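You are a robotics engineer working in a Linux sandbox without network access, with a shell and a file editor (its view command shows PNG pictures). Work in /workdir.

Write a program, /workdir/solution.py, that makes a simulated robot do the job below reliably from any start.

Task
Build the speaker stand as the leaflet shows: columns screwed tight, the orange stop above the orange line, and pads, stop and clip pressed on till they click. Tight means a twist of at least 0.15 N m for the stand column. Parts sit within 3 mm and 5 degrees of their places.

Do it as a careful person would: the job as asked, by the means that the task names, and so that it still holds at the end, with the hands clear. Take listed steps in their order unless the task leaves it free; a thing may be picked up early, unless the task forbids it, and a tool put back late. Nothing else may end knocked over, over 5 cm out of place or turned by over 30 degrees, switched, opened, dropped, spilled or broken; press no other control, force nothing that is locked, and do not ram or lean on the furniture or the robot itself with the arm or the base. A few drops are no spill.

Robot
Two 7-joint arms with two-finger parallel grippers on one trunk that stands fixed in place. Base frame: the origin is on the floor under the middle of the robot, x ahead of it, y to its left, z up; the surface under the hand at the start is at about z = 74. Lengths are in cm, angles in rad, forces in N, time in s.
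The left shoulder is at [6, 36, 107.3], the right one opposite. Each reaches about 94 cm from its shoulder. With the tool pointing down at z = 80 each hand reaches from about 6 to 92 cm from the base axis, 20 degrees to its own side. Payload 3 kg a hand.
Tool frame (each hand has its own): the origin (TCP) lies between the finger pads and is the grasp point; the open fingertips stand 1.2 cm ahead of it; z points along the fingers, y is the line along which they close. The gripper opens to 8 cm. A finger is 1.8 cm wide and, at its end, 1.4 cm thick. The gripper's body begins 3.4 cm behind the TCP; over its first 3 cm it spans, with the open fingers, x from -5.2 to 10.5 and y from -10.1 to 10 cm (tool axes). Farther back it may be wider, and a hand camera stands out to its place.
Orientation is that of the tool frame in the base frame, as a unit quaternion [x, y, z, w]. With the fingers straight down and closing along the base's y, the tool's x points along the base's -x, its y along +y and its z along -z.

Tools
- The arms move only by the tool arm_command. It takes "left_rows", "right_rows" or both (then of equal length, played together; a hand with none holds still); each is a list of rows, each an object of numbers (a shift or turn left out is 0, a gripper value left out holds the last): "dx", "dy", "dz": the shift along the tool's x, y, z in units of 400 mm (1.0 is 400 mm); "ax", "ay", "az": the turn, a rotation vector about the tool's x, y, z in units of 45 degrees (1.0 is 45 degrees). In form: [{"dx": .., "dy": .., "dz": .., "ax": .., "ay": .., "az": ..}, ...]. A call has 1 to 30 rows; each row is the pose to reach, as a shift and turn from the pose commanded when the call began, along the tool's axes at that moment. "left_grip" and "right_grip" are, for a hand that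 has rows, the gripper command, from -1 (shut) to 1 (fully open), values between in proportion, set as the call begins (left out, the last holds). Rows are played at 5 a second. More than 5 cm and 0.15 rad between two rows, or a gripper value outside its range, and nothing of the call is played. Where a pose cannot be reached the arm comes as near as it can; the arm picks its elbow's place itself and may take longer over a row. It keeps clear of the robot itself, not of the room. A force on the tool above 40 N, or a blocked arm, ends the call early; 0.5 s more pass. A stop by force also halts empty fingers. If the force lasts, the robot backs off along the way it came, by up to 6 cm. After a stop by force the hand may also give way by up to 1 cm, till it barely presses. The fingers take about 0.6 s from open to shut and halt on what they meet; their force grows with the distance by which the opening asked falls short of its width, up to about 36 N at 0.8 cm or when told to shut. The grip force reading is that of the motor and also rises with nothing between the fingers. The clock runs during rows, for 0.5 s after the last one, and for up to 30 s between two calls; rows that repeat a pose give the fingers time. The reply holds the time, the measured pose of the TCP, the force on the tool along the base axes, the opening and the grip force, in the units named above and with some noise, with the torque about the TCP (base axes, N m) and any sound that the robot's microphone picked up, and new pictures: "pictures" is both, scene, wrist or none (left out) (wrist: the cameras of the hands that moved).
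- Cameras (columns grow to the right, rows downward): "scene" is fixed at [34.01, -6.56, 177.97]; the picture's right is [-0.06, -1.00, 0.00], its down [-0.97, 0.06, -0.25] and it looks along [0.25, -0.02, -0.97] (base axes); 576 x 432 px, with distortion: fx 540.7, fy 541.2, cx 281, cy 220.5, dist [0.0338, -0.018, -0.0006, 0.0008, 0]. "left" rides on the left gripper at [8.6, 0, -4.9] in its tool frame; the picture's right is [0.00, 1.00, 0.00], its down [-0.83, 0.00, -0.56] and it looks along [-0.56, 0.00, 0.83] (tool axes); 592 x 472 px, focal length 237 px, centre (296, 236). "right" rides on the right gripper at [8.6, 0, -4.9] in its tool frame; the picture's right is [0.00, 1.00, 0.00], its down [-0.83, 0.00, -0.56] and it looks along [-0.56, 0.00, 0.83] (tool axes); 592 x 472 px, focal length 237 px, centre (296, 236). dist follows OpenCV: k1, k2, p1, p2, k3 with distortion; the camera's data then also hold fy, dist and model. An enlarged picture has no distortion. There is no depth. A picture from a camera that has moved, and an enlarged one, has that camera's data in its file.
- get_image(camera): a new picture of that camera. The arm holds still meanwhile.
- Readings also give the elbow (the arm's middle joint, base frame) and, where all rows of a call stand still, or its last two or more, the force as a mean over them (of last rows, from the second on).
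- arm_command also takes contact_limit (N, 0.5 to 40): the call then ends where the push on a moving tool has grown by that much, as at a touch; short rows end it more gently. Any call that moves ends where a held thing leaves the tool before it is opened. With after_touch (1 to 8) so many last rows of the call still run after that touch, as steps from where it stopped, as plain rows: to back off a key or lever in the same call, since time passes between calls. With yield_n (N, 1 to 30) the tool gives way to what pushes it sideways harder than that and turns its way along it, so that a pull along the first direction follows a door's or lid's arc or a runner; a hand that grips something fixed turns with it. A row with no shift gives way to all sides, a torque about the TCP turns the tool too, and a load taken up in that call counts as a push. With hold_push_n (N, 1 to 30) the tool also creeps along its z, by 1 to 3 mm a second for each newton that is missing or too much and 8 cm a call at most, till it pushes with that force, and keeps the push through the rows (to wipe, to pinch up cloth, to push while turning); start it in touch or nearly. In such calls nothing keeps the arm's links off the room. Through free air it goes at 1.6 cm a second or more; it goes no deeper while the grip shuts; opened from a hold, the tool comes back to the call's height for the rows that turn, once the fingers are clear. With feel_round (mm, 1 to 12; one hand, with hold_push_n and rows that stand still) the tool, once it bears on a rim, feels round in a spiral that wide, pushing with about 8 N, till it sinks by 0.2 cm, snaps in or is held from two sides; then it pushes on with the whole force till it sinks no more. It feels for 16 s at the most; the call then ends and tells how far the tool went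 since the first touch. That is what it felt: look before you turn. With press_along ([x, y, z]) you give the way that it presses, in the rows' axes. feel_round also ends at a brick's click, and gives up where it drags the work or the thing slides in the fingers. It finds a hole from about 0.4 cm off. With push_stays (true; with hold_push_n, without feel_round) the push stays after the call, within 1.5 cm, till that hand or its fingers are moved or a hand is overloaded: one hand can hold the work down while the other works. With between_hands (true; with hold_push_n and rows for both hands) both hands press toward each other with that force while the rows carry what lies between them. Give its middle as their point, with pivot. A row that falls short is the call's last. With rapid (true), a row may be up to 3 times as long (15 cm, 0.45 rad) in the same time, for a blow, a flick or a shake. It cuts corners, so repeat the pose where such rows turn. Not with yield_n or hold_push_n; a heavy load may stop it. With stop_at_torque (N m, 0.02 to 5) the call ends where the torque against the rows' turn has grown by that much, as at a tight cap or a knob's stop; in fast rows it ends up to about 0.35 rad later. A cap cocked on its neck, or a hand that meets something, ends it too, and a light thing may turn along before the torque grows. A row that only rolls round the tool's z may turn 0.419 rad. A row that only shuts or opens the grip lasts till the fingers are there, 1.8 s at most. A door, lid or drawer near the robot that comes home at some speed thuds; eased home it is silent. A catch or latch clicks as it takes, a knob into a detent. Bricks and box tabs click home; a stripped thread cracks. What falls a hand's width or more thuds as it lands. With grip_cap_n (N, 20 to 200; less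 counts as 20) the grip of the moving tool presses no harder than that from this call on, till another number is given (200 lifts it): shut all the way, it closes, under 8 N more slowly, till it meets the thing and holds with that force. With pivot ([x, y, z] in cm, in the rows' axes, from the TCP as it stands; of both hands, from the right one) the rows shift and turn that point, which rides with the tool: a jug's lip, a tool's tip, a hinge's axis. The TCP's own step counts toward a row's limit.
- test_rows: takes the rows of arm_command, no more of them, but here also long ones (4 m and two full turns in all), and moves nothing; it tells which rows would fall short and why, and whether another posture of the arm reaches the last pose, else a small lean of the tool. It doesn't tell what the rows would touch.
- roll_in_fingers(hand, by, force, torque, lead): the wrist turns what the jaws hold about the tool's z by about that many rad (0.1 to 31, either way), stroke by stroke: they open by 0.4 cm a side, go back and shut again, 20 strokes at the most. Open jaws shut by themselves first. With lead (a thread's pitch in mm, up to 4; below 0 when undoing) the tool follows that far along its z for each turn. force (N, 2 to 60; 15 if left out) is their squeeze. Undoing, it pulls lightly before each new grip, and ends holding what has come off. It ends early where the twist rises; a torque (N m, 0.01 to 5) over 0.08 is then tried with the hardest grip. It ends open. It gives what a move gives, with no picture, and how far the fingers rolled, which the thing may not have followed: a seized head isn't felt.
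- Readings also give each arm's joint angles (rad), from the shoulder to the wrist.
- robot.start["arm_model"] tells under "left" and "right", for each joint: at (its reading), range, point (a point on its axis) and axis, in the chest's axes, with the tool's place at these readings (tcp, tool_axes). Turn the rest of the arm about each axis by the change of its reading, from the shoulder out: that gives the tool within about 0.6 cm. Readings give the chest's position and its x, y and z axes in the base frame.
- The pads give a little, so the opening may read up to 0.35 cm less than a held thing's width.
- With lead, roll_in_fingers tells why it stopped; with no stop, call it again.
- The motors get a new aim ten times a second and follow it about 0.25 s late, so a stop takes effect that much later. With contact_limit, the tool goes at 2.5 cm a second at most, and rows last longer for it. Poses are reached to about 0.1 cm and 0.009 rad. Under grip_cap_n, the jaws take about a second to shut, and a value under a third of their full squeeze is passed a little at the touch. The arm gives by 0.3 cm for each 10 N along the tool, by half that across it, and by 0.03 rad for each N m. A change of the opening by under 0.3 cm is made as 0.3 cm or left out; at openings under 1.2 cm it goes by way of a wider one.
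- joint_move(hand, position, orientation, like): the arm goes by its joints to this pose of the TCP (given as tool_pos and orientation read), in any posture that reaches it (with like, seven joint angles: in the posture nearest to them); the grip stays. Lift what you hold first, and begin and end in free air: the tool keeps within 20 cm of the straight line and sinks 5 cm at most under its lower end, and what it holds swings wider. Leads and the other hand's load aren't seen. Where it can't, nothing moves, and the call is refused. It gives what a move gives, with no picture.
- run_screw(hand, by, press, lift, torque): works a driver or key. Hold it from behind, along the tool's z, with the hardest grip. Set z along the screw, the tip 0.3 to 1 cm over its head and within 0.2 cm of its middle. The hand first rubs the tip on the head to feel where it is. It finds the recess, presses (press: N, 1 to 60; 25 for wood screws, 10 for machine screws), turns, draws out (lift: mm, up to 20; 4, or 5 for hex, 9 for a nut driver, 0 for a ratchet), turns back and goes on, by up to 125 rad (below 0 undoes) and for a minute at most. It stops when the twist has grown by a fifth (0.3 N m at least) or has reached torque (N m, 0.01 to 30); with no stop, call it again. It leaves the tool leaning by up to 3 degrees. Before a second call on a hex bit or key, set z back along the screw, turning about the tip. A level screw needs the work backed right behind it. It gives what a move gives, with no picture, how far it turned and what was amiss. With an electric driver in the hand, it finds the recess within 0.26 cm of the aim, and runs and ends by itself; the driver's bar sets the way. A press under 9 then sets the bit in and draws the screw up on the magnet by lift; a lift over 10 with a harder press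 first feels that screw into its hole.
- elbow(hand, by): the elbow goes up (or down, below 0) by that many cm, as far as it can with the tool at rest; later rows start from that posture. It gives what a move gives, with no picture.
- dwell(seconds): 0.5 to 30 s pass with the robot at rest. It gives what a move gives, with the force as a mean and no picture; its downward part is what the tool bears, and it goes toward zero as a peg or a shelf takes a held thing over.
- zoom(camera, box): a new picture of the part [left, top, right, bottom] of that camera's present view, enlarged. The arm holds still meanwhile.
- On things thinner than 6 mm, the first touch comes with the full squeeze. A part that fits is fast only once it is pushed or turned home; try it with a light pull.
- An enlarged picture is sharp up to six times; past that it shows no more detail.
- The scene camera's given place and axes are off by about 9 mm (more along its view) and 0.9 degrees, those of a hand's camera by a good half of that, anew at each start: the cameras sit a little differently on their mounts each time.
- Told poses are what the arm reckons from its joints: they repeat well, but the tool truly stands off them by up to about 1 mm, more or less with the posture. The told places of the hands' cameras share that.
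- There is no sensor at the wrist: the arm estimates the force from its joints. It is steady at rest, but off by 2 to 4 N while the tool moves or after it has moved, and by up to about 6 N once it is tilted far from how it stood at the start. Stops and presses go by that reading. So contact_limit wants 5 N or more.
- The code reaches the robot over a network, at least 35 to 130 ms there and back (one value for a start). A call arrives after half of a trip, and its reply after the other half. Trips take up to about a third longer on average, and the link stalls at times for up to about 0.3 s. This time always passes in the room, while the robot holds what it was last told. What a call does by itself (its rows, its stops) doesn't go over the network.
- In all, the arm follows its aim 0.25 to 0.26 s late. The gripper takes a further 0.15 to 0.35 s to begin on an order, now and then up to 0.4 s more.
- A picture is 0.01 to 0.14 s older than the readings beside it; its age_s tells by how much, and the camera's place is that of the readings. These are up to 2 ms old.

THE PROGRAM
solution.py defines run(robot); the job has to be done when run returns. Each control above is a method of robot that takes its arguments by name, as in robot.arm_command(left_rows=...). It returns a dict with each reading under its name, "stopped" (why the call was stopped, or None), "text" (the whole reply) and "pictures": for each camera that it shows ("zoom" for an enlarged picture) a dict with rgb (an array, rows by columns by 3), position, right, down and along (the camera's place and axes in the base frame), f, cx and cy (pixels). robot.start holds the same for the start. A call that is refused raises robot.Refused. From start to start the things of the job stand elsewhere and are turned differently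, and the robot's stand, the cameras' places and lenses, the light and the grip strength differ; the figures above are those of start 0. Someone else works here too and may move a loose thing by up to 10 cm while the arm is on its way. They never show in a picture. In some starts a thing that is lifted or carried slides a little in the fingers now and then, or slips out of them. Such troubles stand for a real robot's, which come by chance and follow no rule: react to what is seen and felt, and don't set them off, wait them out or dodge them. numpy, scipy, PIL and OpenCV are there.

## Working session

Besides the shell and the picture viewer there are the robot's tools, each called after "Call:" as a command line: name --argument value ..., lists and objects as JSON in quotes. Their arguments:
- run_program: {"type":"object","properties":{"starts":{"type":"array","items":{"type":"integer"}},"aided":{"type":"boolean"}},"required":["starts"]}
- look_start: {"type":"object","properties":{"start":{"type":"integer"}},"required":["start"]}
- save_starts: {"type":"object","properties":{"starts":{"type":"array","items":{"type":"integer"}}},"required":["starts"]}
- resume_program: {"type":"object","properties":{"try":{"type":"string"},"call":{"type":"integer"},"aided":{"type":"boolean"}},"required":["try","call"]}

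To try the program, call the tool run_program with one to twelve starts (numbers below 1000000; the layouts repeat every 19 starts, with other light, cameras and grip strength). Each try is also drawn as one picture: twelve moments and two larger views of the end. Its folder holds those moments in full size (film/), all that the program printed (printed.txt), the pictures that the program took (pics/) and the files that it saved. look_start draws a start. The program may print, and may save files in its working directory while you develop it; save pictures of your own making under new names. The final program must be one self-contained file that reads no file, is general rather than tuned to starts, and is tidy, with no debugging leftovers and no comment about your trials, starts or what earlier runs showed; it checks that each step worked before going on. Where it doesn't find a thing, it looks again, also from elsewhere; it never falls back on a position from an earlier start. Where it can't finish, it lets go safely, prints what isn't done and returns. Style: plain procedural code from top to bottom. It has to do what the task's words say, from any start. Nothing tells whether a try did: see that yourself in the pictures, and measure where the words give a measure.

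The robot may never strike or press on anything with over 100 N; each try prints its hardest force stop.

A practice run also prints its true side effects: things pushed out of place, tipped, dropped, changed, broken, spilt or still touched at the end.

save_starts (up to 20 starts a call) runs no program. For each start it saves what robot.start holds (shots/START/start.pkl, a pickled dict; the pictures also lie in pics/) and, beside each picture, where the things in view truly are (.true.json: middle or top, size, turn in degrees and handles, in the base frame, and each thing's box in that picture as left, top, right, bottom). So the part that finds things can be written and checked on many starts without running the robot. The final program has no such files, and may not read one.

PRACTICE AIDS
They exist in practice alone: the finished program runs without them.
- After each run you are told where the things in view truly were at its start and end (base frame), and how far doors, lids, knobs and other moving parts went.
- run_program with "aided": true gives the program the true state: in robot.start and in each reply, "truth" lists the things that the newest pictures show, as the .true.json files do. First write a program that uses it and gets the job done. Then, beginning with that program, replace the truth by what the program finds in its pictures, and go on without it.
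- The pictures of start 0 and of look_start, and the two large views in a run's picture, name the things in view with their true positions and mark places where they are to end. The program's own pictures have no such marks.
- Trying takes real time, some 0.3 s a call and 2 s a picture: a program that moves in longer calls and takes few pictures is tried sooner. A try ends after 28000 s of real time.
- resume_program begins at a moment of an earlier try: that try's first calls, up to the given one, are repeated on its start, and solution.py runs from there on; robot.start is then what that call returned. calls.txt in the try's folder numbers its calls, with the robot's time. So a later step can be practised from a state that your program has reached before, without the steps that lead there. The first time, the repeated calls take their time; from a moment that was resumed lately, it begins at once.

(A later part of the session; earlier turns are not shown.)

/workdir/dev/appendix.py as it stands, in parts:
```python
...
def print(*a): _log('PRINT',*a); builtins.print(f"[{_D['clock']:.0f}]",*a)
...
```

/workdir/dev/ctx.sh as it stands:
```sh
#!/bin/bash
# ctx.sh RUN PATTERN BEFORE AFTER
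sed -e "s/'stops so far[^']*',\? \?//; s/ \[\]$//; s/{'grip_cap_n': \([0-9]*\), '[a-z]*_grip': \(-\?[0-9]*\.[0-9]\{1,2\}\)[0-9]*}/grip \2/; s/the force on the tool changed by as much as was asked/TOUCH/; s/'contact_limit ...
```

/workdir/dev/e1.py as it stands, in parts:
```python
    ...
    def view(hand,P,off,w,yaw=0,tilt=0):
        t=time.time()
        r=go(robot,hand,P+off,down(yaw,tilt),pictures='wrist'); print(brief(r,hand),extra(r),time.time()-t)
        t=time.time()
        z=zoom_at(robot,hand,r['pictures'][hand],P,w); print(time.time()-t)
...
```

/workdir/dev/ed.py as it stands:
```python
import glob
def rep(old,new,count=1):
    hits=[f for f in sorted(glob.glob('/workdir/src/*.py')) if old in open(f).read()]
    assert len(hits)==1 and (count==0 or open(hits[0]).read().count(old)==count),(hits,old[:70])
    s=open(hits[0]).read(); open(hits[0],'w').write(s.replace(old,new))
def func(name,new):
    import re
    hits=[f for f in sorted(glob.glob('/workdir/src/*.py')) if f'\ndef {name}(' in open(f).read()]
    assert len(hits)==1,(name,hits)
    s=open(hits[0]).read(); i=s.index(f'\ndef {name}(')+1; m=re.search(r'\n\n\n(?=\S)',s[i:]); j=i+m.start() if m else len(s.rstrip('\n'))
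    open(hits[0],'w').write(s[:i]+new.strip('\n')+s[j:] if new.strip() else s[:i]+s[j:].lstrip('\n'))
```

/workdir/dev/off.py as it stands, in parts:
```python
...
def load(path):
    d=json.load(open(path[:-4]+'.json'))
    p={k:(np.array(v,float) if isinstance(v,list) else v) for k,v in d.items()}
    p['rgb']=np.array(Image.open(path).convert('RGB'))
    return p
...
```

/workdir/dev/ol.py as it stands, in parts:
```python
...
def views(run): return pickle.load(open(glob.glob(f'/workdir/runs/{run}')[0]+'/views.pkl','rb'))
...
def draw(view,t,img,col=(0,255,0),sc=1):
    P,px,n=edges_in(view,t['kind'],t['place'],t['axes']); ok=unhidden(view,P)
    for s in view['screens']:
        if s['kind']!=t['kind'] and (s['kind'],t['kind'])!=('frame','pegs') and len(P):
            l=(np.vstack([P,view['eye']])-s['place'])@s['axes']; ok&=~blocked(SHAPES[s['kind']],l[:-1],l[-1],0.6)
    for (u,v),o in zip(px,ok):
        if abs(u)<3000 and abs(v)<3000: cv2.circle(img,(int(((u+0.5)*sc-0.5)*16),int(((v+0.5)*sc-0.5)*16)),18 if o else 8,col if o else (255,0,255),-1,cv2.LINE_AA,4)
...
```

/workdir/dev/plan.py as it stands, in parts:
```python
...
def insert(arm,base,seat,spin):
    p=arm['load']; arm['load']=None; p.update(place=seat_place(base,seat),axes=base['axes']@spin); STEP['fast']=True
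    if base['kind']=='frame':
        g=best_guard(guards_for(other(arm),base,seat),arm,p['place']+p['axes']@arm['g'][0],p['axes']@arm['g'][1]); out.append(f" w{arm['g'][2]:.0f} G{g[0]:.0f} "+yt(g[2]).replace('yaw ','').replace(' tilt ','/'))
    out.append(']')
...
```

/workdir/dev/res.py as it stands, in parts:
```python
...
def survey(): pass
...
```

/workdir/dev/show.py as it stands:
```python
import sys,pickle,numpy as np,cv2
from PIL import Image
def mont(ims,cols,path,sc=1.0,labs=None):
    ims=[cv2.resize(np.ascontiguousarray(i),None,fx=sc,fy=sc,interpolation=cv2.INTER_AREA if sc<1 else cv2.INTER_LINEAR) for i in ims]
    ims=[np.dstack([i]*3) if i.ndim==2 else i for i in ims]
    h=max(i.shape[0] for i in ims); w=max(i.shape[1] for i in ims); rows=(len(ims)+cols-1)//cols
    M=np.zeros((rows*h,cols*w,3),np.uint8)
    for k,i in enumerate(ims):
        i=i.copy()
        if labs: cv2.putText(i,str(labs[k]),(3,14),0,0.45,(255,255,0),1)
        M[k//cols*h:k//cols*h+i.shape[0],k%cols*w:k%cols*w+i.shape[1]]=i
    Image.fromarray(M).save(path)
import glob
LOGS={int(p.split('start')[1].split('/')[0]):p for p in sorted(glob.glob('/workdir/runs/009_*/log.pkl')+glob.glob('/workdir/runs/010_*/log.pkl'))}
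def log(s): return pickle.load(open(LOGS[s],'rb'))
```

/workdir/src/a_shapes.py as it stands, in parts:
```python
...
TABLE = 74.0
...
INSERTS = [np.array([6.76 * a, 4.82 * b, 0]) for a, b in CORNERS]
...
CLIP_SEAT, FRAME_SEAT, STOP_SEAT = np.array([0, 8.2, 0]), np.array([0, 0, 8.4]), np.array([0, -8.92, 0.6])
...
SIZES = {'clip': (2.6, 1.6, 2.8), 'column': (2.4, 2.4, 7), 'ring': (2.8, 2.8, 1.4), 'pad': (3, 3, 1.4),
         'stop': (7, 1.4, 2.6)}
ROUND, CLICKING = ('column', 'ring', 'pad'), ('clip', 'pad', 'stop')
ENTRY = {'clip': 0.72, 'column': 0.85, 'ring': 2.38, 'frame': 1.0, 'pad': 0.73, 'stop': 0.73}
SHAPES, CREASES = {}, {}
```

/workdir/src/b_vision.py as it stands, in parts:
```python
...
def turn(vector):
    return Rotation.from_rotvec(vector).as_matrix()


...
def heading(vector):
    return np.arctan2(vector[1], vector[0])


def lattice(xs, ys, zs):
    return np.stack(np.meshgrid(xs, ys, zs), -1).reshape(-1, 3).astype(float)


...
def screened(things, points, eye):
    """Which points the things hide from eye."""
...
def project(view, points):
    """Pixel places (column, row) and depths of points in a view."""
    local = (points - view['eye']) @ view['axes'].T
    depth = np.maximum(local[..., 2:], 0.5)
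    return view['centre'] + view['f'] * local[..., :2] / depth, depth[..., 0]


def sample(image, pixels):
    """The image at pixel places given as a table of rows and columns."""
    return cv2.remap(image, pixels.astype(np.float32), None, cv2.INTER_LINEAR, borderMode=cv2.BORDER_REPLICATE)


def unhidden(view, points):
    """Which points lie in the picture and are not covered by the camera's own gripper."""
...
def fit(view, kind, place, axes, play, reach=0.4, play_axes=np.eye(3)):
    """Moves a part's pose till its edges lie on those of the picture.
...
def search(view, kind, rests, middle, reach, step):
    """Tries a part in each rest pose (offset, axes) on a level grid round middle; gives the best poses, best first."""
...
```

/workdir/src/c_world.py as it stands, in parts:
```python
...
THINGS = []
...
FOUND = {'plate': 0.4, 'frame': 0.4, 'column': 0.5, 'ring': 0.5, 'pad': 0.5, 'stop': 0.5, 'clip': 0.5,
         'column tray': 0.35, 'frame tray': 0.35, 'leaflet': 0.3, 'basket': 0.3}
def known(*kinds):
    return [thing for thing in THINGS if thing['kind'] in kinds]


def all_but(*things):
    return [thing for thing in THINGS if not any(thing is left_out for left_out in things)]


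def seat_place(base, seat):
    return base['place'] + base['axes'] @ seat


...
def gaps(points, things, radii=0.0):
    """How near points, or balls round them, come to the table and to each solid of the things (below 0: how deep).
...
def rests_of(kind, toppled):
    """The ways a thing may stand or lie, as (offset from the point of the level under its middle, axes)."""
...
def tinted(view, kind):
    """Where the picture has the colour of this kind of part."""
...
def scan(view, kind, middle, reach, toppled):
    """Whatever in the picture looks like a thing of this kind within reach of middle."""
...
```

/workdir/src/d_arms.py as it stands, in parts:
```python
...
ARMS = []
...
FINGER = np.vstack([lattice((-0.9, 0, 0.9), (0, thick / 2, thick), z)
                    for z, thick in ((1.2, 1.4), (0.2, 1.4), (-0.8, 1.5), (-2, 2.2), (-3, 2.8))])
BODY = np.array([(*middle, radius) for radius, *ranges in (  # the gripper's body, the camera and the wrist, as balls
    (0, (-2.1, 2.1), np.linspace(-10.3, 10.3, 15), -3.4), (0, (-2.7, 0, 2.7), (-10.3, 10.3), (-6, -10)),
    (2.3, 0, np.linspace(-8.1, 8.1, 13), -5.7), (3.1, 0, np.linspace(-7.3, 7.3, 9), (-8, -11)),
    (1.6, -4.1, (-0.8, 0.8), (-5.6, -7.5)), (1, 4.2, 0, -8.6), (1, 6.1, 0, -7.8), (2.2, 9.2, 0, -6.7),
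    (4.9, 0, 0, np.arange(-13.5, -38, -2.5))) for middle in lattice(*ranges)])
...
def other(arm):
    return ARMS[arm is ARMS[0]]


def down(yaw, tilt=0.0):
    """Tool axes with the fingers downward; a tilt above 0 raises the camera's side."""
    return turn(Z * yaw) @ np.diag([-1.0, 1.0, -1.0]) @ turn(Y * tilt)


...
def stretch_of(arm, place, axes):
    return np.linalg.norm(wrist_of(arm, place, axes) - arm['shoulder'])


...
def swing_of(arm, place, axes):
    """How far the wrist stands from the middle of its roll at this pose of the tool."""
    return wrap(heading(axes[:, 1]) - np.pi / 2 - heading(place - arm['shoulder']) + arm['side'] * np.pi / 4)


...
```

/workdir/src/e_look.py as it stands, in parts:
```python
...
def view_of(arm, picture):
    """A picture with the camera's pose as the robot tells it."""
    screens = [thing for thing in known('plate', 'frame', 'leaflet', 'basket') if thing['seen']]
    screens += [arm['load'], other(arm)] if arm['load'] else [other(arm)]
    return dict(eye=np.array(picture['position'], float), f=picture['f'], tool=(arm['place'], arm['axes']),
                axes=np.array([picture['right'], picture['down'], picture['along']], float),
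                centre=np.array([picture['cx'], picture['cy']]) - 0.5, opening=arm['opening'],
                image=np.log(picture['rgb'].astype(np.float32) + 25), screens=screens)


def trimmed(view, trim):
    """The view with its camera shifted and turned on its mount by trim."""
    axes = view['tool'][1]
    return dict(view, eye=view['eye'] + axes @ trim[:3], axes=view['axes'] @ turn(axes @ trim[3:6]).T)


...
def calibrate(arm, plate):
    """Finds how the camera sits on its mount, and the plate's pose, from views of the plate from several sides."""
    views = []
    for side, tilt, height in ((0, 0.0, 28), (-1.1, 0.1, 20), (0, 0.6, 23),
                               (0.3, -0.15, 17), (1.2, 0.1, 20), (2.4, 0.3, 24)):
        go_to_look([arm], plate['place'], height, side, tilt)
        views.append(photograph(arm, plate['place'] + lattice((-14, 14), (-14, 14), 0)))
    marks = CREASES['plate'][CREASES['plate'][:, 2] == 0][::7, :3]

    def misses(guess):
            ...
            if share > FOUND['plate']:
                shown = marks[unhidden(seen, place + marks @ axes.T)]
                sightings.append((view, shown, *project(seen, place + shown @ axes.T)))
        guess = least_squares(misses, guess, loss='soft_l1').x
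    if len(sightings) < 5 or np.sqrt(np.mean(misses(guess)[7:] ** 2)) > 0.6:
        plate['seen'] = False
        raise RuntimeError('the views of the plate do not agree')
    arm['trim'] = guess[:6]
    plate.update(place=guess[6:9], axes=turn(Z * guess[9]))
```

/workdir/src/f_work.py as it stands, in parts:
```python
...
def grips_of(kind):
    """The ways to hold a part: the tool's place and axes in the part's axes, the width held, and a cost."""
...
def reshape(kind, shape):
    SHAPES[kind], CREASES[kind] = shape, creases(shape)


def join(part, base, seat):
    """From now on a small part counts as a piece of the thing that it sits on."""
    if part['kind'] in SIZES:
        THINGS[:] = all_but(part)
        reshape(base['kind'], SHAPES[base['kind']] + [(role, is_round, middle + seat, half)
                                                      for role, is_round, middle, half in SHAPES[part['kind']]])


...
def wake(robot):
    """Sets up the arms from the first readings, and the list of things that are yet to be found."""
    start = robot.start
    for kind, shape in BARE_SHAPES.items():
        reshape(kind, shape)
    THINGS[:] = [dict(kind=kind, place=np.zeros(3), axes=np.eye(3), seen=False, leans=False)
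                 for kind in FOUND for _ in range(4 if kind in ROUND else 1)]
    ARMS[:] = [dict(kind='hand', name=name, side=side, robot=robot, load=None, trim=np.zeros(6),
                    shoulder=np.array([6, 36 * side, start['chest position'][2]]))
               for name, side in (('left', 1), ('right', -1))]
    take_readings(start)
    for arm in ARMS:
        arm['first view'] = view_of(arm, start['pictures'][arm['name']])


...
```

```bash
cd /workdir; ls runs/033_start130/pics/*zoom.png | tail -24 | xargs -n1 basename | tr '\n' ' '; python3 - <<'EOF'
import sys,glob; sys.path.insert(0,'dev')
from show import mont
import cv2,json
f=sorted(glob.glob('runs/033_start130/pics/*zoom.png'))[-21:-9]
ims=[cv2.imread(i)[:,:,::-1].copy() for i in f]
mont(ims,4,'pics/f130.png',0.55,[i[-12:-9] for i in f])
EOF
dev/ctx.sh 015_start0 "frame slipped" 9 3 170; dev/ctx.sh 022_start46 "frame slipped" 9 3 170
```

```text
444_zoom.png 447_zoom.png 448_zoom.png 454_zoom.png 456_zoom.png 461_zoom.png 470_zoom.png 471_zoom.png 472_zoom.png 473_zoom.png 474_zoom.png 475_zoom.png 476_zoom.png 478_zoom.png 484_zoom.png 489_zoom.png 492_zoom.png 495_zoom.png 498_zoom.png 501_zoom.png 504_zoom.png 506_zoom.png 511_zoom.png 517_zoom.png 1155.9 #457. r 1  [72.81, -5.05, 87.04] yaw 160 tilt 0.01 F [1.4, -4.3, -4.3] o 3.47 
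1155.9 #458    held frame v128 shares [0.78, 0.78, 0.46, 0.28] moved [-0.0, -0.0, 0.04] offset [0.16, 6.89, 1.29] err [0.01, -0.08, -0.05] dyaw -0.2 tilt 0.2/0
1155.9 #459    see plate v129 share 0.76 moved [0.01, -0.0, -0.03] err [0.07, -0.01, 0.02] dyaw 0.7 tilt 0.2/0
1157.5 #460. r 2  [72.82, -5.04, 86.5] yaw 160 tilt 0.01 F [-0.1, -3.9, -2.7] o 3.47 
1158.3 #461. r 1  [72.84, -5.15, 86.51] yaw 160 tilt 0.01 F [-0.5, -3.6, -3.1] o 3.47 
1159.1 #462. r 1  [72.89, -5.1, 86.52] yaw 159 tilt 0.01 F [-1.1, -3.8, -3.4] o 3.47 
1161.7 #463. r 10 {cl: 6} [72.86, -5.11, 85.12] yaw 160 tilt 0.01 F [-2.5, -4.8, -3.8] o 3.47 
1161.7 #463    seat frame [-0.02, 0.01, 0.0] tilt 0.1 
1171.3 #464. r 5 {push: 8, 'feel_round': 4} [73.49, -4.76, 86.67] yaw 159 tilt 0.02 F [-0.5, -2.4, -0.4] o 0.0 ['went: [0.61, 0.33, 1.6]', 'the held thing left the tool']
1171.3 #464 PRINT Trying again: the frame slipped out of the fingers.
1172.9 #465. r 5  [73.46, -4.73, 92.64] yaw 159 tilt 0.02 F [-0.3, -2.5, -1.3] o 0.0 
1174.5 #466. r 3  [73.43, -4.8, 101.46] yaw 159 tilt 0.02 F [-0.5, -2.8, -0.6] o 0.0 
1179.1 #467. r 20  [69.11, -11.54, 101.57] yaw 21 tilt 0.15 F [-0.1, -3.0, 1.0] o 0.0 
1189.0 #474    see frame v127 share 0.74 moved [-0.04, 0.15, 0.07] err [-0.08, 0.26, -0.03] dyaw 0.5 tilt 0.1/0
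1190.1 #475. r 1  [57.59, -45.57, 83.07] yaw 87 tilt -0.00 F [0.2, 1.4, -0.5] o 4.55 
1190.1 #476    see frame v128 share 0.75 moved [0.03, 0.03, -0.02] err [-0.05, 0.28, -0.04] dyaw 0.5 tilt 0.1/0
1191.1 #477. r 1  [57.59, -45.47, 80.24] yaw 88 tilt 0.00 F [0.3, 0.5, -1.5] o 4.55 
1194.0 #478. r 11 {cl: 10} [57.62, -45.49, 77.0] yaw 87 tilt -0.00 F [-0.2, -0.3, -2.5] o 4.55 
1195.5 #479. r 1 grip -1.0 [57.59, -45.48, 77.01] yaw 87 tilt -0.00 F [-0.9, -1.1, -1.8] o 3.48 
1196.5 #480. r 2  [57.53, -45.54, 79.48] yaw 87 tilt -0.00 F [-1.1, 0.6, -5.7] o 3.48 
1196.5 #481    held frame v129 shares [0.3, 0.37, 0.21, 0.37] moved [0.01, 0.19, 0.46] offset [0.02, -6.57, 1.75] err [-0.09, 0.23, 0.3] dyaw 0.9 tilt 2.2/5
1198.1 #482. r 4  [57.53, -45.57, 89.47] yaw 87 tilt -0.00 F [-0.3, 0.3, -1.9] o 0.0 ['the held thing left the tool']
1198.1 #482 PRINT Trying again: the frame slipped out of the fingers.
1199.7 #483. r 5  [57.47, -45.6, 95.5] yaw 87 tilt -0.01 F [-0.8, 0.4, -1.6] o 0.0 
1201.1 #484. r 3  [57.48, -45.52, 102.17] yaw 87 tilt -0.00 F [-0.2, 1.6, -1.4] o 0.0 
1204.7 #485. r 15  [62.01, -45.87, 102.12] yaw -10 tilt 0.15 F [0.4, 0.5, -2.9] o 0.0 
```

View /workdir/pics/f130.png

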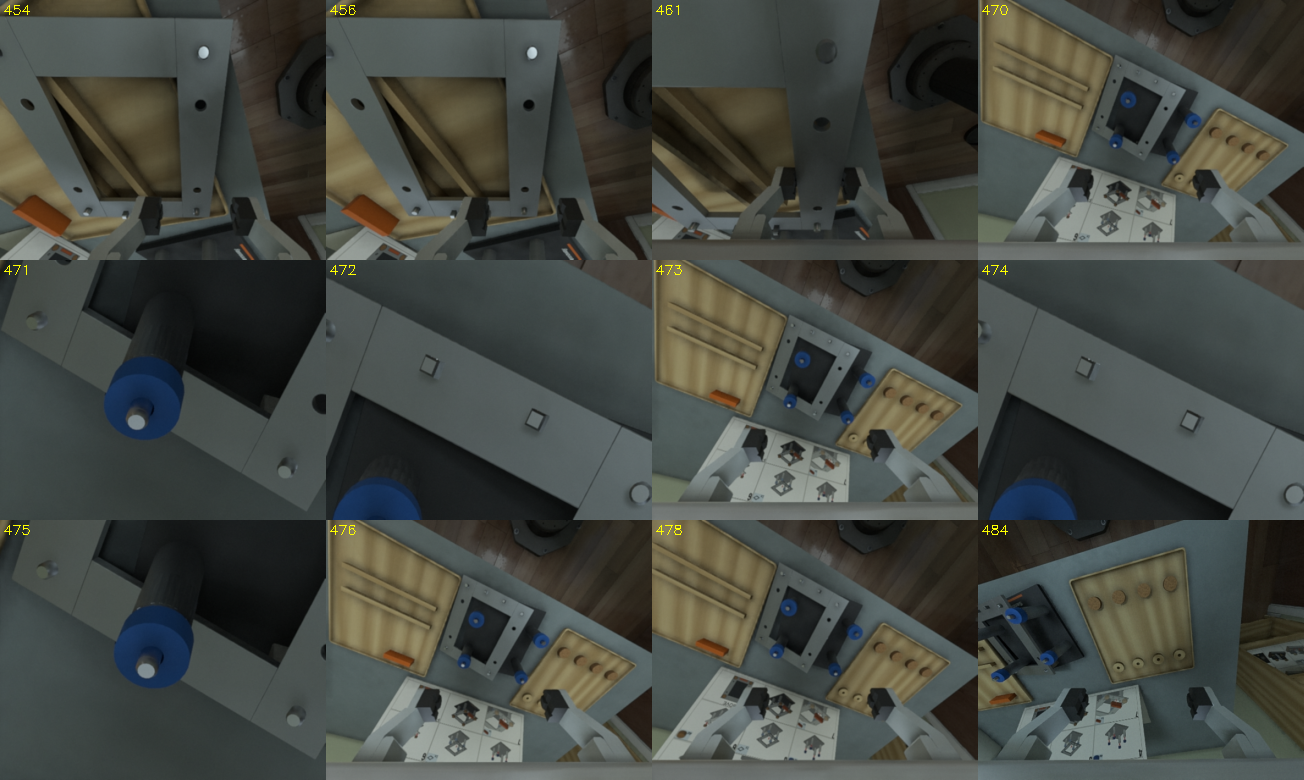

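```bash
cd /workdir; cat > dev/replay.py <<'EOF'
"""rebuild a clean run's world from its saved pictures"""
from ol import *
import ol,json
RUN='033_start130'
files=sorted(glob.glob(f'/workdir/runs/{RUN}/pics/*zoom.png'))
def pic(f):
    d=json.load(open(f[:-3]+'json')); d['rgb']=cv2.imread(f)[:,:,::-1].copy(); return d
a=np.arctan2(0.56,0.83); M=np.array([[0,1,0],[-np.cos(a),0,-np.sin(a)],[-np.sin(a),0,np.cos(a)]])
def pose(arm,d):
    C=np.array([d['right'],d['down'],d['along']]); arm['axes']=C.T@M; arm['place']=np.array(d['position'])-arm['axes']@[8.6,0,-4.9]
if __name__=='__main__':
    THINGS[:] = [dict(kind=kind, place=np.zeros(3), axes=np.eye(3), seen=False, leans=False) for kind in FOUND for _ in range(4 if kind in ROUND else 1)]
    ARMS[:]=[dict(kind='hand',name=n,side=s,twist=0,load=None,trim=np.zeros(6),place=np.array([40.,50*s,100]),axes=down(0),opening=8,shoulder=np.array([6,36*s,107.3])) for n,s in (('left',1),('right',-1))]
    it=iter(files)
    def go(arms,*a,**k):
        other(arms[0]).update(place=np.array([40.,-50*arms[0]['side'],100]),axes=down(0)); return arms[0]
    def photo(arm,points):
        d=pic(next(it)); pose(arm,d); return view_of(arm,d)
    ol.go_to_look=go; ol.photograph=photo
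    survey()
    plate=known('plate')[0]
    for k,seats in (('clip',[CLIP_SEAT]),('column',INSERTS),('ring',[s+7*Z for s in INSERTS])):
        for s in seats: join(known(k)[0],plate,s)
    for t in THINGS: print(t['kind'],np.round(t['place'],1),round(np.degrees(heading(t['axes'][:,0]))),t['seen'])
    print([np.round(a['trim'],3) for a in ARMS])
    pickle.dump(dict(world=[dict(t) for t in THINGS],shapes={k:SHAPES[k] for k in('plate','frame')},trim={a['name']:a['trim'].tolist() for a in ARMS}),open('/workdir/dev/w130.pkl','wb'))
EOF
cd dev; time python3 replay.py
```

```text
plate [63.9 -6.6 75.4] -84 True
frame [ 60.9 -34.1  75.7] 157 True
pad [0. 0. 0.] 0 False
pad [0. 0. 0.] 0 False
pad [0. 0. 0.] 0 False
pad [0. 0. 0.] 0 False
stop [ 80.6 -28.9  74.3] 88 True
column tray [69.1 20.9 74. ] -91 True
frame tray [ 69.1 -33.8  74. ] -92 True
leaflet [86.6 -5.8 73.9] -88 True
basket [ 92.8 -62.8  74. ] -90 True
[array([ 0.068,  0.337, -0.668, -0.004,  0.002,  0.011]), array([ 0.025, -0.391, -0.584, -0.   , -0.002, -0.009])]
real	0m34.815s
user	0m33.475s
sys	0m1.129s
```

```bash
cd /workdir/dev; cat > r2.py <<'EOF'
from replay import *
W=pickle.load(open('/workdir/dev/w130.pkl','rb'))
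THINGS[:]=W['world']
for k,s in W['shapes'].items(): reshape(k,s)
ARMS[:]=[dict(kind='hand',name=n,side=s,twist=0,load=None,trim=np.array(W['trim'][n]),place=np.array([40.,50*s,100]),axes=down(0),opening=8,shoulder=np.array([6,36*s,107.3])) for n,s in (('left',1),('right',-1))]
def V(f,arm):
    d=pic(f); other(arm).update(place=np.array([40.,-50*arm['side'],100]),axes=down(0)); pose(arm,d); v=trimmed(view_of(arm,d),arm['trim']); v['rgb']=d['rgb']; return v
if __name__=='__main__':
    mont([pic(f)['rgb'] for f in files[21:29]],4,'/workdir/pics/r2.png',0.5,[f[-12:-9] for f in files[21:29]])
    for f in files[22:28]:
        v=V(f,ARMS[0]); tray=known('column tray')[0]
        r=scan(v,'pad',tray['place']+Z,15,False); col=tinted(v,'pad')
        print(f[-12:-9],[(round(t['share'],2),np.round(t['place'],0).tolist()) for t in sorted(r,key=lambda t:-t['share'])[:8]])
        px=project(v,np.array([[59.9,y,75.8] for y in (12,18,24,30)]))[0].astype(int)
        for u,w in px:
            if 5<u<585 and 5<w<465:
                c=v['image'][w-4:w+5,u-4:u+5].mean((0,1)); print('   warm %.2f yellow %.2f'%(c[0]-c[1],c[1]-c[2]),end='')
        print()
EOF
python3 r2.py
```

```text
085 []
   warm 0.12 yellow 0.28   warm 0.12 yellow 0.28   warm 0.12 yellow 0.28   warm 0.11 yellow 0.27
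088 []
   warm 0.12 yellow 0.28   warm 0.12 yellow 0.28   warm 0.12 yellow 0.27   warm 0.12 yellow 0.28
089 []
   warm 0.12 yellow 0.28   warm 0.12 yellow 0.28   warm 0.12 yellow 0.28   warm 0.12 yellow 0.27
093 []
   warm 0.12 yellow 0.28   warm 0.12 yellow 0.28   warm 0.12 yellow 0.28   warm 0.12 yellow 0.28
097 []
   warm 0.12 yellow 0.28   warm 0.12 yellow 0.28   warm 0.12 yellow 0.28   warm 0.12 yellow 0.28
100 []
   warm 0.12 yellow 0.28   warm 0.12 yellow 0.28   warm 0.12 yellow 0.28   warm 0.12 yellow 0.27
```

View /workdir/pics/r2.png

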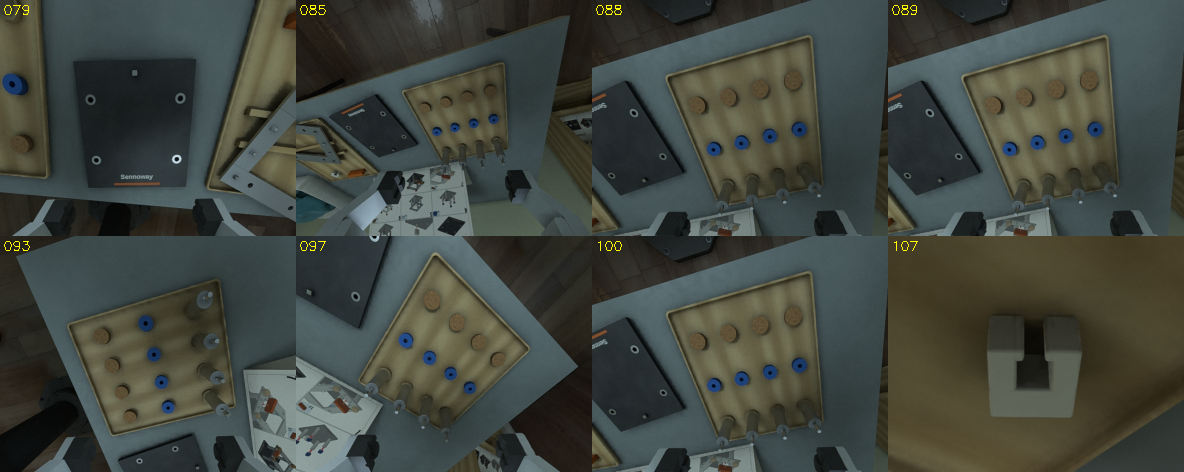

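```bash
cd /workdir/dev; cat > wb.py <<'EOF'
from ol import *
import os
from multiprocessing import Pool
def col(v,P):
    ok=unhidden(v,P)&~screened([s for s in v['screens'] if s['kind']=='hand'],P,v['eye'])
    if ok.sum()<5: return None
    return np.median(sample(v['rgb'].astype(np.float32),project(v,P[ok])[0][None])[0],0)
def job(run):
    try: V=views(run)
    except Exception: return None
    out={}
    for v in V:
        if not v['things'] or (v['things'][0]['share'] or 0)<0.5 or v['tag'] not in('scan','see') or 'world' not in v: continue
        t=v['things'][0]; k=t['kind']
        h=[s for s in v['screens'] if s['kind']=='hand']
        if not h: continue
        cam='R' if h[0]['place'][1]>0 else 'L'
        if len(out.get((cam,k),[]))>=4 or (k in SIZES and (v['tag']!='scan' and k!='clip')): continue
        if k=='plate': L=lattice(np.linspace(-4,4,9),np.linspace(-6,6,9),0)
        elif k=='leaflet': L=lattice(np.linspace(-19,19,20),0,np.linspace(2,20,12))
        elif k in('pad','ring'): L=np.array([[np.cos(a),np.sin(a),1.4] for a in np.arange(0,6.2,0.3)])
        elif k=='stop': L=lattice(np.linspace(-2.5,2.5,9),(-.2,.2),2.6)
        elif k=='clip': L=lattice((-1,-.9,.9,1),(-.3,.3),(1,1.4,2))
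        elif k=='column': L=lattice(0,0,np.linspace(2,6,9))
        elif k=='column tray': L=lattice(np.linspace(-10,10,9),(-4.5,4,-12.5),0.4)
        else: continue
        v=dict(v,rgb=cv2.imdecode(v['jpg'],1)); v['image']=v['rgb']
        c=col(v,t['place']+L@t['axes'].T)
        if c is not None: out.setdefault((cam,k),[]).append(c)
    return run,{k:np.median(c,0) for k,c in out.items()}
if __name__=='__main__':
    runs={}
    for p in sorted(glob.glob('/workdir/runs/0*/views.pkl')):
        if os.path.getsize(p)>2e6: r=p.split('/')[-2]; runs[r.split('_')[1]]=r
    with Pool(2) as p: R=[r for r in p.map(job,list(runs.values()),1) if r]
    pickle.dump(R,open('/tmp/wb.pkl','wb'))
    def wy(c): l=np.log(c+25); return f'{l[0]-l[1]:5.2f} {l[1]-l[2]:5.2f} {c[1]:3.0f}'
    for cam,ks in (('L',('plate','leaflet','pad','ring','column')),('R',('plate','leaflet','stop','clip'))):
        print(cam,ks)
        for run,o in R: print(f'{run[9:]:4}',' | '.join(wy(o[cam,k]) if (cam,k) in o else ' '*15 for k in ks))
EOF
time python3 wb.py
```

```text
L ('plate', 'leaflet', 'pad', 'ring', 'column')
2    -0.04 -0.02  50 | -0.02  0.05 138 |  0.20  0.30 102 | -0.47 -0.48  87 |  0.07  0.17  75
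6                    |  0.01  0.04 178 |  0.24  0.32 109 | -0.43 -0.46  86 |  0.09  0.19  85
8    -0.03 -0.01  47 |                 |  0.24  0.32 101 | -0.43 -0.47  69 |  0.10  0.16  58
9    -0.01  0.00  45 |  0.02  0.08 156 |  0.25  0.33  93 | -0.43 -0.46  76 |  0.12  0.20  60
0    -0.02 -0.02  61 |  0.01  0.04 165 |  0.24  0.31 133 | -0.43 -0.48 108 |  0.11  0.18  76
1    -0.02 -0.02  74 |                 |  0.22  0.28 111 | -0.46 -0.50  81 |  0.08  0.14  88
14   -0.03 -0.01  25 | -0.01  0.01 120 |  0.21  0.27 110 | -0.44 -0.50  66 |  0.07  0.13  78
17   -0.01  0.02  37 |  0.01  0.06 139 |  0.25  0.33  74 | -0.43 -0.45  65 |  0.10  0.18  59
3    -0.01  0.00  36 | -0.00  0.04 133 |  0.24  0.31  95 | -0.47 -0.47  67 |  0.07  0.17  65
36   -0.06 -0.04  40 | -0.04  0.00 182 |  0.19  0.27 113 | -0.48 -0.51  89 |  0.06  0.12  75
37   -0.06  0.01  70 | -0.06  0.00 200 |  0.16  0.30 131 | -0.52 -0.49 110 |  0.04  0.17  98
38    0.04  0.02  58 |  0.05  0.09 160 |  0.27  0.35 134 | -0.41 -0.44  93 |  0.14  0.21 107
40   -0.01 -0.00  47 |                 |  0.23  0.32 131 | -0.44 -0.47  93 |  0.09  0.15  90
46   -0.01  0.02  77 |  0.02  0.07 230 |  0.24  0.38 142 | -0.44 -0.44 118 |  0.11  0.22 104
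47   -0.03 -0.01  52 |                 |  0.23  0.32 119 | -0.43 -0.47  78 |  0.07  0.19  74
101  -0.06 -0.03  62 | -0.02  0.03 166 |  0.20  0.31  96 | -0.48 -0.47  69 |  0.06  0.16  71
105  -0.03 -0.02  60 | -0.01  0.03 138 |  0.21  0.27 102 | -0.46 -0.51  84 |  0.03  0.10  80
108  -0.07 -0.06  59 | -0.03 -0.01 151 |  0.19  0.26 109 | -0.46 -0.50  91 |  0.06  0.14  77
7    -0.01  0.03  40 |  0.03  0.08 137 |  0.24  0.35  99 | -0.42 -0.44  73 |  0.04  0.10  80
R ('plate', 'leaflet', 'stop', 'clip')
2    -0.00  0.00  46 |  0.04  0.08 123 |  0.48  0.37  71 |  0.02  0.09 117
6     0.03  0.00  41 |  0.04  0.06 147 |  0.52  0.40  60 |  0.06  0.11 103
8     0.02  0.02  38 |  0.03  0.06 144 |  0.52  0.45  67 |  0.04  0.11 124
9    -0.06 -0.02  38 | -0.01  0.04 139 |  0.47  0.25  71 | -0.01  0.05 108
0    -0.07 -0.02  40 | -0.04  0.02 152 |  0.33  0.26  83 | -0.04  0.03 146
1    -0.02 -0.02  51 |                 |  0.51  0.42  65 |  0.02  0.07 107
14   -0.03 -0.06  37 | -0.02 -0.02 126 |  0.47  0.33  55 |  0.06  0.07  61
17    0.01  0.02  47 |  0.04  0.08 145 |  0.51  0.39  73 |  0.04  0.12 129
3    -0.01 -0.01  52 |  0.01  0.06 111 |  0.48  0.39  52 |  0.00  0.09 103
36   -0.06 -0.06  47 | -0.05  0.00 146 |  0.46  0.39  61 | -0.06  0.06  98
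37   -0.08 -0.05  55 | -0.07  0.01 177 |  0.40  0.31  83 | -0.06  0.05 120
38    0.00 -0.00  62 |  0.04  0.08 154 |  0.54  0.45  80 |  0.05  0.11 136
40   -0.03 -0.01  65 | -0.01  0.06 136 |  0.48  0.46  66 | -0.02  0.10 120
46   -0.01  0.03  46 |  0.01  0.09 177 |  0.50  0.52  76 |  0.01  0.14 131
47   -0.04  0.00  41 | -0.00  0.06 124 |  0.43  0.38  60 |  0.02  0.11  71
101  -0.04  0.01  36 | -0.02  0.06 154 |  0.45  0.43  58 | -0.03  0.11 106
105  -0.00 -0.00  36 |  0.03  0.05 120 |  0.50  0.48  55 |  0.02  0.08 113
108  -0.06 -0.09  86 | -0.02 -0.01 162 |  0.41  0.26  57 | -0.04 -0.01 170
7    -0.03 -0.01  40 |  0.01  0.04 126 |  0.47  0.45  57 | -0.01  0.08 100
real	0m1.271s
user	0m1.746s
sys	0m0.225s
```

```bash
cd /workdir/dev; cat > e16.py <<'EOF'
from ed import *
rep("image=np.log(picture['rgb'].astype(np.float32) + 25), screens=screens)","image=np.log(picture['rgb'] * arm['gains'] + 25, dtype=np.float32), screens=screens)")
rep("load=None, trim=np.zeros(6),\n","load=None, trim=np.zeros(6), gains=np.ones(3),\n")
rep('''    """Finds how the camera sits on its mount, and the plate's pose, from views of the plate from several sides."""''',
    '''    """Finds the plate's pose, how the camera sits on its mount and its colour cast, from several views of the plate."""''')
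rep('''    plate.update(place=guess[6:9], axes=turn(Z * guess[9]))
''','''    plate.update(place=guess[6:9], axes=turn(Z * guess[9]))
    face = plate['place'] + lattice(*[np.linspace(-4, 4, 17)] * 2, 0)[None]
    colour = np.exp([sample(view['image'], project(view, face)[0]) for view in views]).mean((0, 1, 2)) - 25
    arm['gains'] *= PLATE_COLOUR * colour[1] / colour
''')
rep("SHAPES, CREASES = {}, {}","PLATE_COLOUR = np.array([0.965, 1.0, 1.01])  # red, green and blue, relative to green\nSHAPES, CREASES = {}, {}")
EOF
python3 e16.py; sed -i "s/load=None,trim=np.zeros(6)/load=None,gains=np.ones(3),trim=np.zeros(6)/; s/trim={a\['name'\]:a\['trim'\].tolist() for a in ARMS}/trim={a['name']:a['trim'].tolist() for a in ARMS},gains={a['name']:a['gains'].tolist() for a in ARMS}/; s/print(\[np.round(a\['trim'\],3) for a in ARMS\])/print([np.round(a['gains'],3) for a in ARMS])/" replay.py; sed -i "s/load=None,trim=/load=None,gains=np.array(W['gains'][n]),trim=/" r2.py; awk 'length>120' ../src/*.py
python3 - <<'EOF'
import pickle,numpy as np
R=pickle.load(open('/tmp/wb.pkl','rb'))
print('plate ratio',np.mean([o[c,'plate']/o[c,'plate'][1] for r,o in R for c in 'LR' if (c,'plate') in o],0))
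for cam,ks in (('L',('pad','ring','column')),('R',('stop','clip'))):
    for k in ks:
        A=[];B=[]
        for r,o in R:
            if (cam,k) in o and (cam,'plate') in o:
                p=o[cam,'plate']; g=np.array([0.965,1,1.01])*p[1]/p
                for L,c in ((A,o[cam,k]),(B,o[cam,k]*g)): l=np.log(c+25); L.append((l[0]-l[1],l[1]-l[2]))
        print(k,'raw',np.round(np.min(A,0),2),np.round(np.max(A,0),2),'balanced',np.round(np.min(B,0),2),np.round(np.max(B,0),2))
EOF
sed -i 's/^    it=iter(files)/    it=iter(files[:25]+files[27:])/' replay.py; python3 replay.py; python3 r2.py | head -4
```

```text
plate ratio [0.9623408 1.        1.0174451]
pad raw [0.16 0.26] [0.27 0.38] balanced [0.19 0.28] [0.25 0.35]
ring raw [-0.52 -0.51] [-0.41 -0.44] balanced [-0.49 -0.51] [-0.42 -0.44]
column raw [0.03 0.1 ] [0.14 0.22] balanced [0.03 0.06] [0.11 0.2 ]
stop raw [0.33 0.25] [0.54 0.52] balanced [0.4  0.26] [0.52 0.48]
clip raw [-0.06 -0.01] [0.06 0.14] balanced [-0.02  0.05] [0.08 0.14]
plate [63.9 -6.6 75.4] -84 True
frame [ 60.9 -34.1  75.7] 157 True
pad [60.  29.9 74.4] 0 True
pad [59.9 17.9 74.4] 0 True
pad [59.8 11.9 74.4] 0 True
pad [59.9 23.9 74.4] 0 True
stop [ 80.6 -28.9  74.3] 88 True
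column tray [69.1 20.9 74. ] -91 True
frame tray [ 69.2 -33.8  74. ] -92 True
leaflet [86.6 -5.8 73.9] -88 True
basket [ 92.8 -62.8  74. ] -90 True
[array([1.157, 1.   , 0.971]), array([1.072, 1.   , 1.017])]
085 [(np.float64(0.77), [60.0, 18.0, 74.0]), (np.float64(0.77), [60.0, 18.0, 74.0]), (np.float64(0.72), [60.0, 30.0, 74.0]), (np.float64(0.68), [60.0, 24.0, 74.0]), (np.float64(0.64), [60.0, 12.0, 74.0]), (np.float64(0.54), [59.0, 18.0, 74.0]), (np.float64(0.52), [59.0, 30.0, 74.0]), (np.float64(0.45), [59.0, 12.0, 74.0])]
   warm 0.24 yellow 0.30   warm 0.24 yellow 0.30   warm 0.23 yellow 0.30   warm 0.22 yellow 0.29
088 [(np.float64(0.76), [60.0, 30.0, 74.0]), (np.float64(0.71), [60.0, 18.0, 74.0]), (np.float64(0.69), [60.0, 12.0, 74.0]), (np.float64(0.55), [60.0, 24.0, 74.0]), (np.float64(0.46), [60.0, 18.0, 74.0]), (np.float64(0.37), [60.0, 12.0, 74.0]), (np.float64(0.35), [60.0, 18.0, 74.0]), (np.float64(0.34), [82.0, 13.0, 74.0])]
   warm 0.23 yellow 0.30   warm 0.23 yellow 0.30   warm 0.23 yellow 0.29   warm 0.23 yellow 0.30
```

```bash
cd /workdir/dev; cat > r3.py <<'EOF'
from r2 import *
import ol
fr=known('frame')[0]; fr['seen']=False
ims=[];labs=[]
for n in (470,473,476,495,498,504):
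    f=f'/workdir/runs/033_start130/pics/{n}_zoom.png'; v=V(f,ARMS[1]); t0=time.time()
    rests=rests_of('frame',True)
    best=None
    for score,place,axes in sum((search(v,'frame',rests,np.array([64,-10,TABLE+l]),15,0.45)[:3] for l in (1.7,10)),[]):
        for _ in range(2):
            place,axes,share=fit(v,'frame',place,axes,[0.5,0.5,1,0.2,0.2,0.1],0.6)
        if best is None or share>best['share']: best=dict(kind='frame',place=place,axes=axes,share=share)
    old=max(scan(v,'frame',np.array([64,-10,75.]),15,True),key=lambda t:t['share'])
    print(n,f"old {old['share']:.2f}",np.round(old['place']+0.7*old['axes'][:,2],1),round(np.degrees(np.arccos(old['axes'][2,2]))),f"new {best['share']:.2f}",np.round(best['place']+0.7*best['axes'][:,2],1),np.round(best['axes'][2],2),round(np.degrees(heading(best['axes'][:,0]))),round(time.time()-t0))
    im=v['rgb'].copy(); draw(v,best,im); ims.append(im); labs.append(str(n))
    if n==470: keep=best
mont(ims,3,'/workdir/pics/r3.png',0.7,labs)
pickle.dump(keep,open('/tmp/fr.pkl','wb'))
EOF
python3 r3.py
```

```text
470 old 0.48 [ 63.9 -11.6  76.5] 8 new 0.59 [ 63.9 -11.9  77.5] [0.31 0.02 0.95] 90 9
473 old 0.47 [ 63.9 -11.6  76.6] 8 new 0.60 [ 63.9 -11.9  77.5] [0.31 0.02 0.95] 90 9
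476 old 0.47 [ 63.9 -11.7  76.6] 8 new 0.60 [ 63.9 -11.9  77.5] [0.31 0.02 0.95] 90 10
495 old 0.35 [ 64.  -11.7  75.9] 3 new 0.57 [ 63.8 -11.8  77.4] [0.31 0.01 0.95] 90 9
498 old 0.37 [65.  -1.3 84.4] 2 new 0.37 [65.  -1.4 84.4] [0.01 0.03 1.  ] 8 10
504 old 0.39 [ 62.3 -13.5  76.6] 8 new 0.58 [ 63.9 -11.9  77.4] [0.31 0.01 0.95] 90 9
```

View /workdir/pics/r3.png

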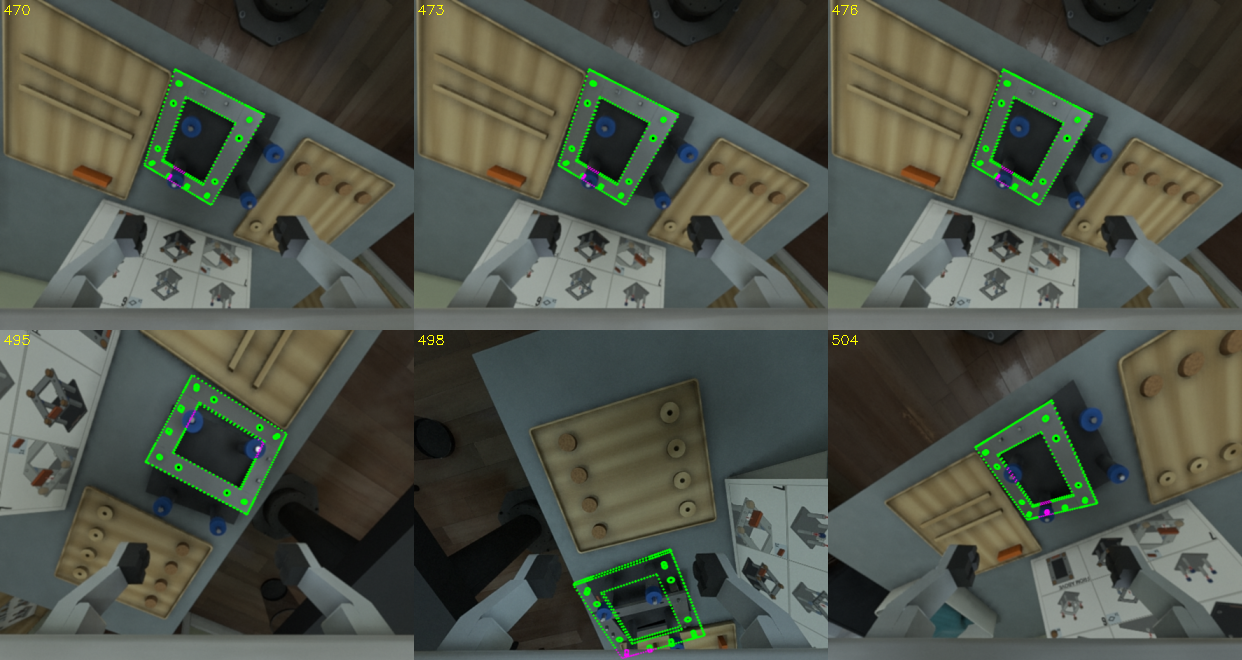

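```bash
cd /workdir/dev; cat > r4.py <<'EOF'
from r2 import *
fr=known('frame')[0]; fr.update(pickle.load(open('/tmp/fr.pkl','rb'))); fr['axes']=fr['axes']@turn(Z*np.pi)
pl=known('plate')[0]
print('columns in frame axes',[np.round((seat_place(pl,s+Z*2)-fr['place'])@fr['axes'],1).tolist() for s in INSERTS], np.round(fr['axes'][2],2))
def rep(name,place,axes,w):
    f=FINGER+Y*w/2; f=place+np.vstack([f,f*[1,-1,1]])@axes.T; b=place+BODY[:,:3]@axes.T
    s=''
    for t in all_but(fr):
        gf,gb=gaps(f,[t]).min(),gaps(b,[t],BODY[:,3]).min()
        if gf<0.3 or gb<0.8: s+=f" {t['kind']} f{gf:.1f} b{gb:.1f}"
    print(name,'roll %.2f'%axes[2,1],'z%.1f'%place[2],[ (round(stretch_of(a,place,axes)),round(swing_of(a,place,axes),1)) for a in ARMS],s if len(s)<80 else s[:80])
for at,g,w,c in grips_of('frame'):
    rep(f'{at[:2]} {np.round(g[:2,0],0)}',seat_place(fr,at),fr['axes']@g,w+1.1)
print('upright tool')
for at,g,w,c in grips_of('frame')[:12]:
    axes=fr['axes']@g; rep(f'{at[:2]} {np.round(g[:2,0],0)}',seat_place(fr,at*[1,1,0.24])+Z*0.6,down(heading(axes[:,1])-np.pi/2),w+1.1)
EOF
python3 r4.py
```

```text
columns in frame axes [[0.9, 5.5, 1.0], [1.9, -4.1, 1.1], [-11.8, 4.2, -3.3], [-10.9, -5.4, -3.1]] [-0.31 -0.02  0.95]
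[-6.75  0.  ] [-0. -1.] roll 0.31 z80.1 [(67, np.float64(1.4)), (55, np.float64(-1.3))]  plate f2.4 b0.4
[-6.75  0.  ] [0. 1.] roll -0.31 z80.1 [(67, np.float64(-1.7)), (55, np.float64(1.9))]  plate f2.4 b0.4
[-6.75 -2.2 ] [-0. -1.] roll 0.31 z80.2 [(66, np.float64(1.4)), (53, np.float64(-1.3))]  plate f1.4 b-1.7
[-6.75 -2.2 ] [0. 1.] roll -0.31 z80.2 [(66, np.float64(-1.7)), (53, np.float64(1.9))]  plate f1.4 b-1.7
[-6.75  2.2 ] [-0. -1.] roll 0.31 z80.1 [(69, np.float64(1.4)), (57, np.float64(-1.2))]  plate f1.4 b-0.5
[-6.75  2.2 ] [0. 1.] roll -0.31 z80.1 [(69, np.float64(-1.7)), (57, np.float64(1.9))]  plate f1.4 b-0.5
[6.75 0.  ] [-0. -1.] roll 0.31 z75.9 [(76, np.float64(1.5)), (52, np.float64(-1.1))]  plate f-0.4 b0.4 pad f-0.4 b1.9 pad f-0.4 b1.9 pad f-0.4 b1.9 pad f-0.4 b1.9 st
[6.75 0.  ] [0. 1.] roll -0.31 z75.9 [(76, np.float64(-1.6)), (52, np.float64(2.1))]  plate f-0.4 b0.4 pad f-0.4 b1.9 pad f-0.4 b1.9 pad f-0.4 b1.9 pad f-0.4 b1.9 st
[ 6.75 -2.2 ] [-0. -1.] roll 0.31 z76.0 [(75, np.float64(1.6)), (50, np.float64(-1.1))]  plate f-0.4 b-1.7 pad f-0.4 b1.9 pad f-0.4 b1.9 pad f-0.4 b1.9 pad f-0.4 b1.9 s
[ 6.75 -2.2 ] [0. 1.] roll -0.31 z76.0 [(75, np.float64(-1.6)), (50, np.float64(2.1))]  plate f-0.4 b-1.7 pad f-0.4 b1.9 pad f-0.4 b1.9 pad f-0.4 b1.9 pad f-0.4 b1.9 s
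[6.75 2.2 ] [-0. -1.] roll 0.31 z75.9 [(78, np.float64(1.5)), (54, np.float64(-1.1))]  plate f-0.4 b-0.5 pad f-0.4 b1.8 pad f-0.4 b1.8 pad f-0.4 b1.8 pad f-0.4 b1.8 s
[6.75 2.2 ] [0. 1.] roll -0.31 z75.9 [(78, np.float64(-1.6)), (54, np.float64(2.1))]  plate f-0.4 b-0.5 pad f-0.4 b1.8 pad f-0.4 b1.8 pad f-0.4 b1.8 pad f-0.4 b1.8 s
[ 0.   -8.41] [-1.  0.] roll -0.02 z78.2 [(66, np.float64(-0.0)), (45, np.float64(-2.8))]  plate f-1.0 b-2.6
[ 0.   -8.41] [ 1. -0.] roll 0.02 z78.2 [(66, np.float64(3.1)), (45, np.float64(0.3))]  plate f-1.0 b-2.6
[0.   8.41] [-1.  0.] roll -0.02 z77.9 [(78, np.float64(-0.1)), (61, np.float64(-2.7))]  plate f-1.1 b-2.7
[0.   8.41] [ 1. -0.] roll 0.02 z77.9 [(78, np.float64(3.0)), (61, np.float64(0.4))]  plate f-1.1 b-2.7
upright tool
[-6.75  0.  ] [-0. -1.] roll 0.00 z79.8 [(63, np.float64(1.4)), (57, np.float64(-1.3))]  plate f2.0 b0.6
[-6.75  0.  ] [0. 1.] roll 0.00 z79.8 [(63, np.float64(-1.7)), (57, np.float64(1.9))]  plate f2.0 b0.6
[-6.75 -2.2 ] [-0. -1.] roll 0.00 z79.9 [(61, np.float64(1.4)), (55, np.float64(-1.3))]  plate f1.0 b-0.6
[-6.75 -2.2 ] [0. 1.] roll 0.00 z79.9 [(61, np.float64(-1.7)), (55, np.float64(1.9))]  plate f1.0 b-0.6
[-6.75  2.2 ] [-0. -1.] roll 0.00 z79.8 [(64, np.float64(1.4)), (59, np.float64(-1.3))]  plate f-0.0 b-0.6
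[-6.75  2.2 ] [0. 1.] roll 0.00 z79.8 [(64, np.float64(-1.7)), (59, np.float64(1.9))]  plate f-0.0 b-0.6
[6.75 0.  ] [-0. -1.] roll 0.00 z75.6 [(71, np.float64(1.5)), (53, np.float64(-1.1))]  plate f-0.4 b-0.4 frame tray f-0.1 b3.2
[6.75 0.  ] [0. 1.] roll 0.00 z75.6 [(71, np.float64(-1.6)), (53, np.float64(2.1))]  plate f-0.4 b-0.4 frame tray f-0.1 b3.2
[ 6.75 -2.2 ] [-0. -1.] roll 0.00 z75.7 [(70, np.float64(1.6)), (51, np.float64(-1.1))]  plate f-0.5 b-2.5 frame tray f-0.0 b3.2
[ 6.75 -2.2 ] [0. 1.] roll 0.00 z75.7 [(70, np.float64(-1.6)), (51, np.float64(2.1))]  plate f-0.5 b-2.5 frame tray f-0.0 b3.2
[6.75 2.2 ] [-0. -1.] roll 0.00 z75.6 [(73, np.float64(1.5)), (55, np.float64(-1.1))]  plate f-0.4 b-1.2 frame tray f-0.2 b3.2
[6.75 2.2 ] [0. 1.] roll 0.00 z75.6 [(73, np.float64(-1.6)), (55, np.float64(2.1))]  plate f-0.4 b-1.2 frame tray f-0.2 b3.2
```

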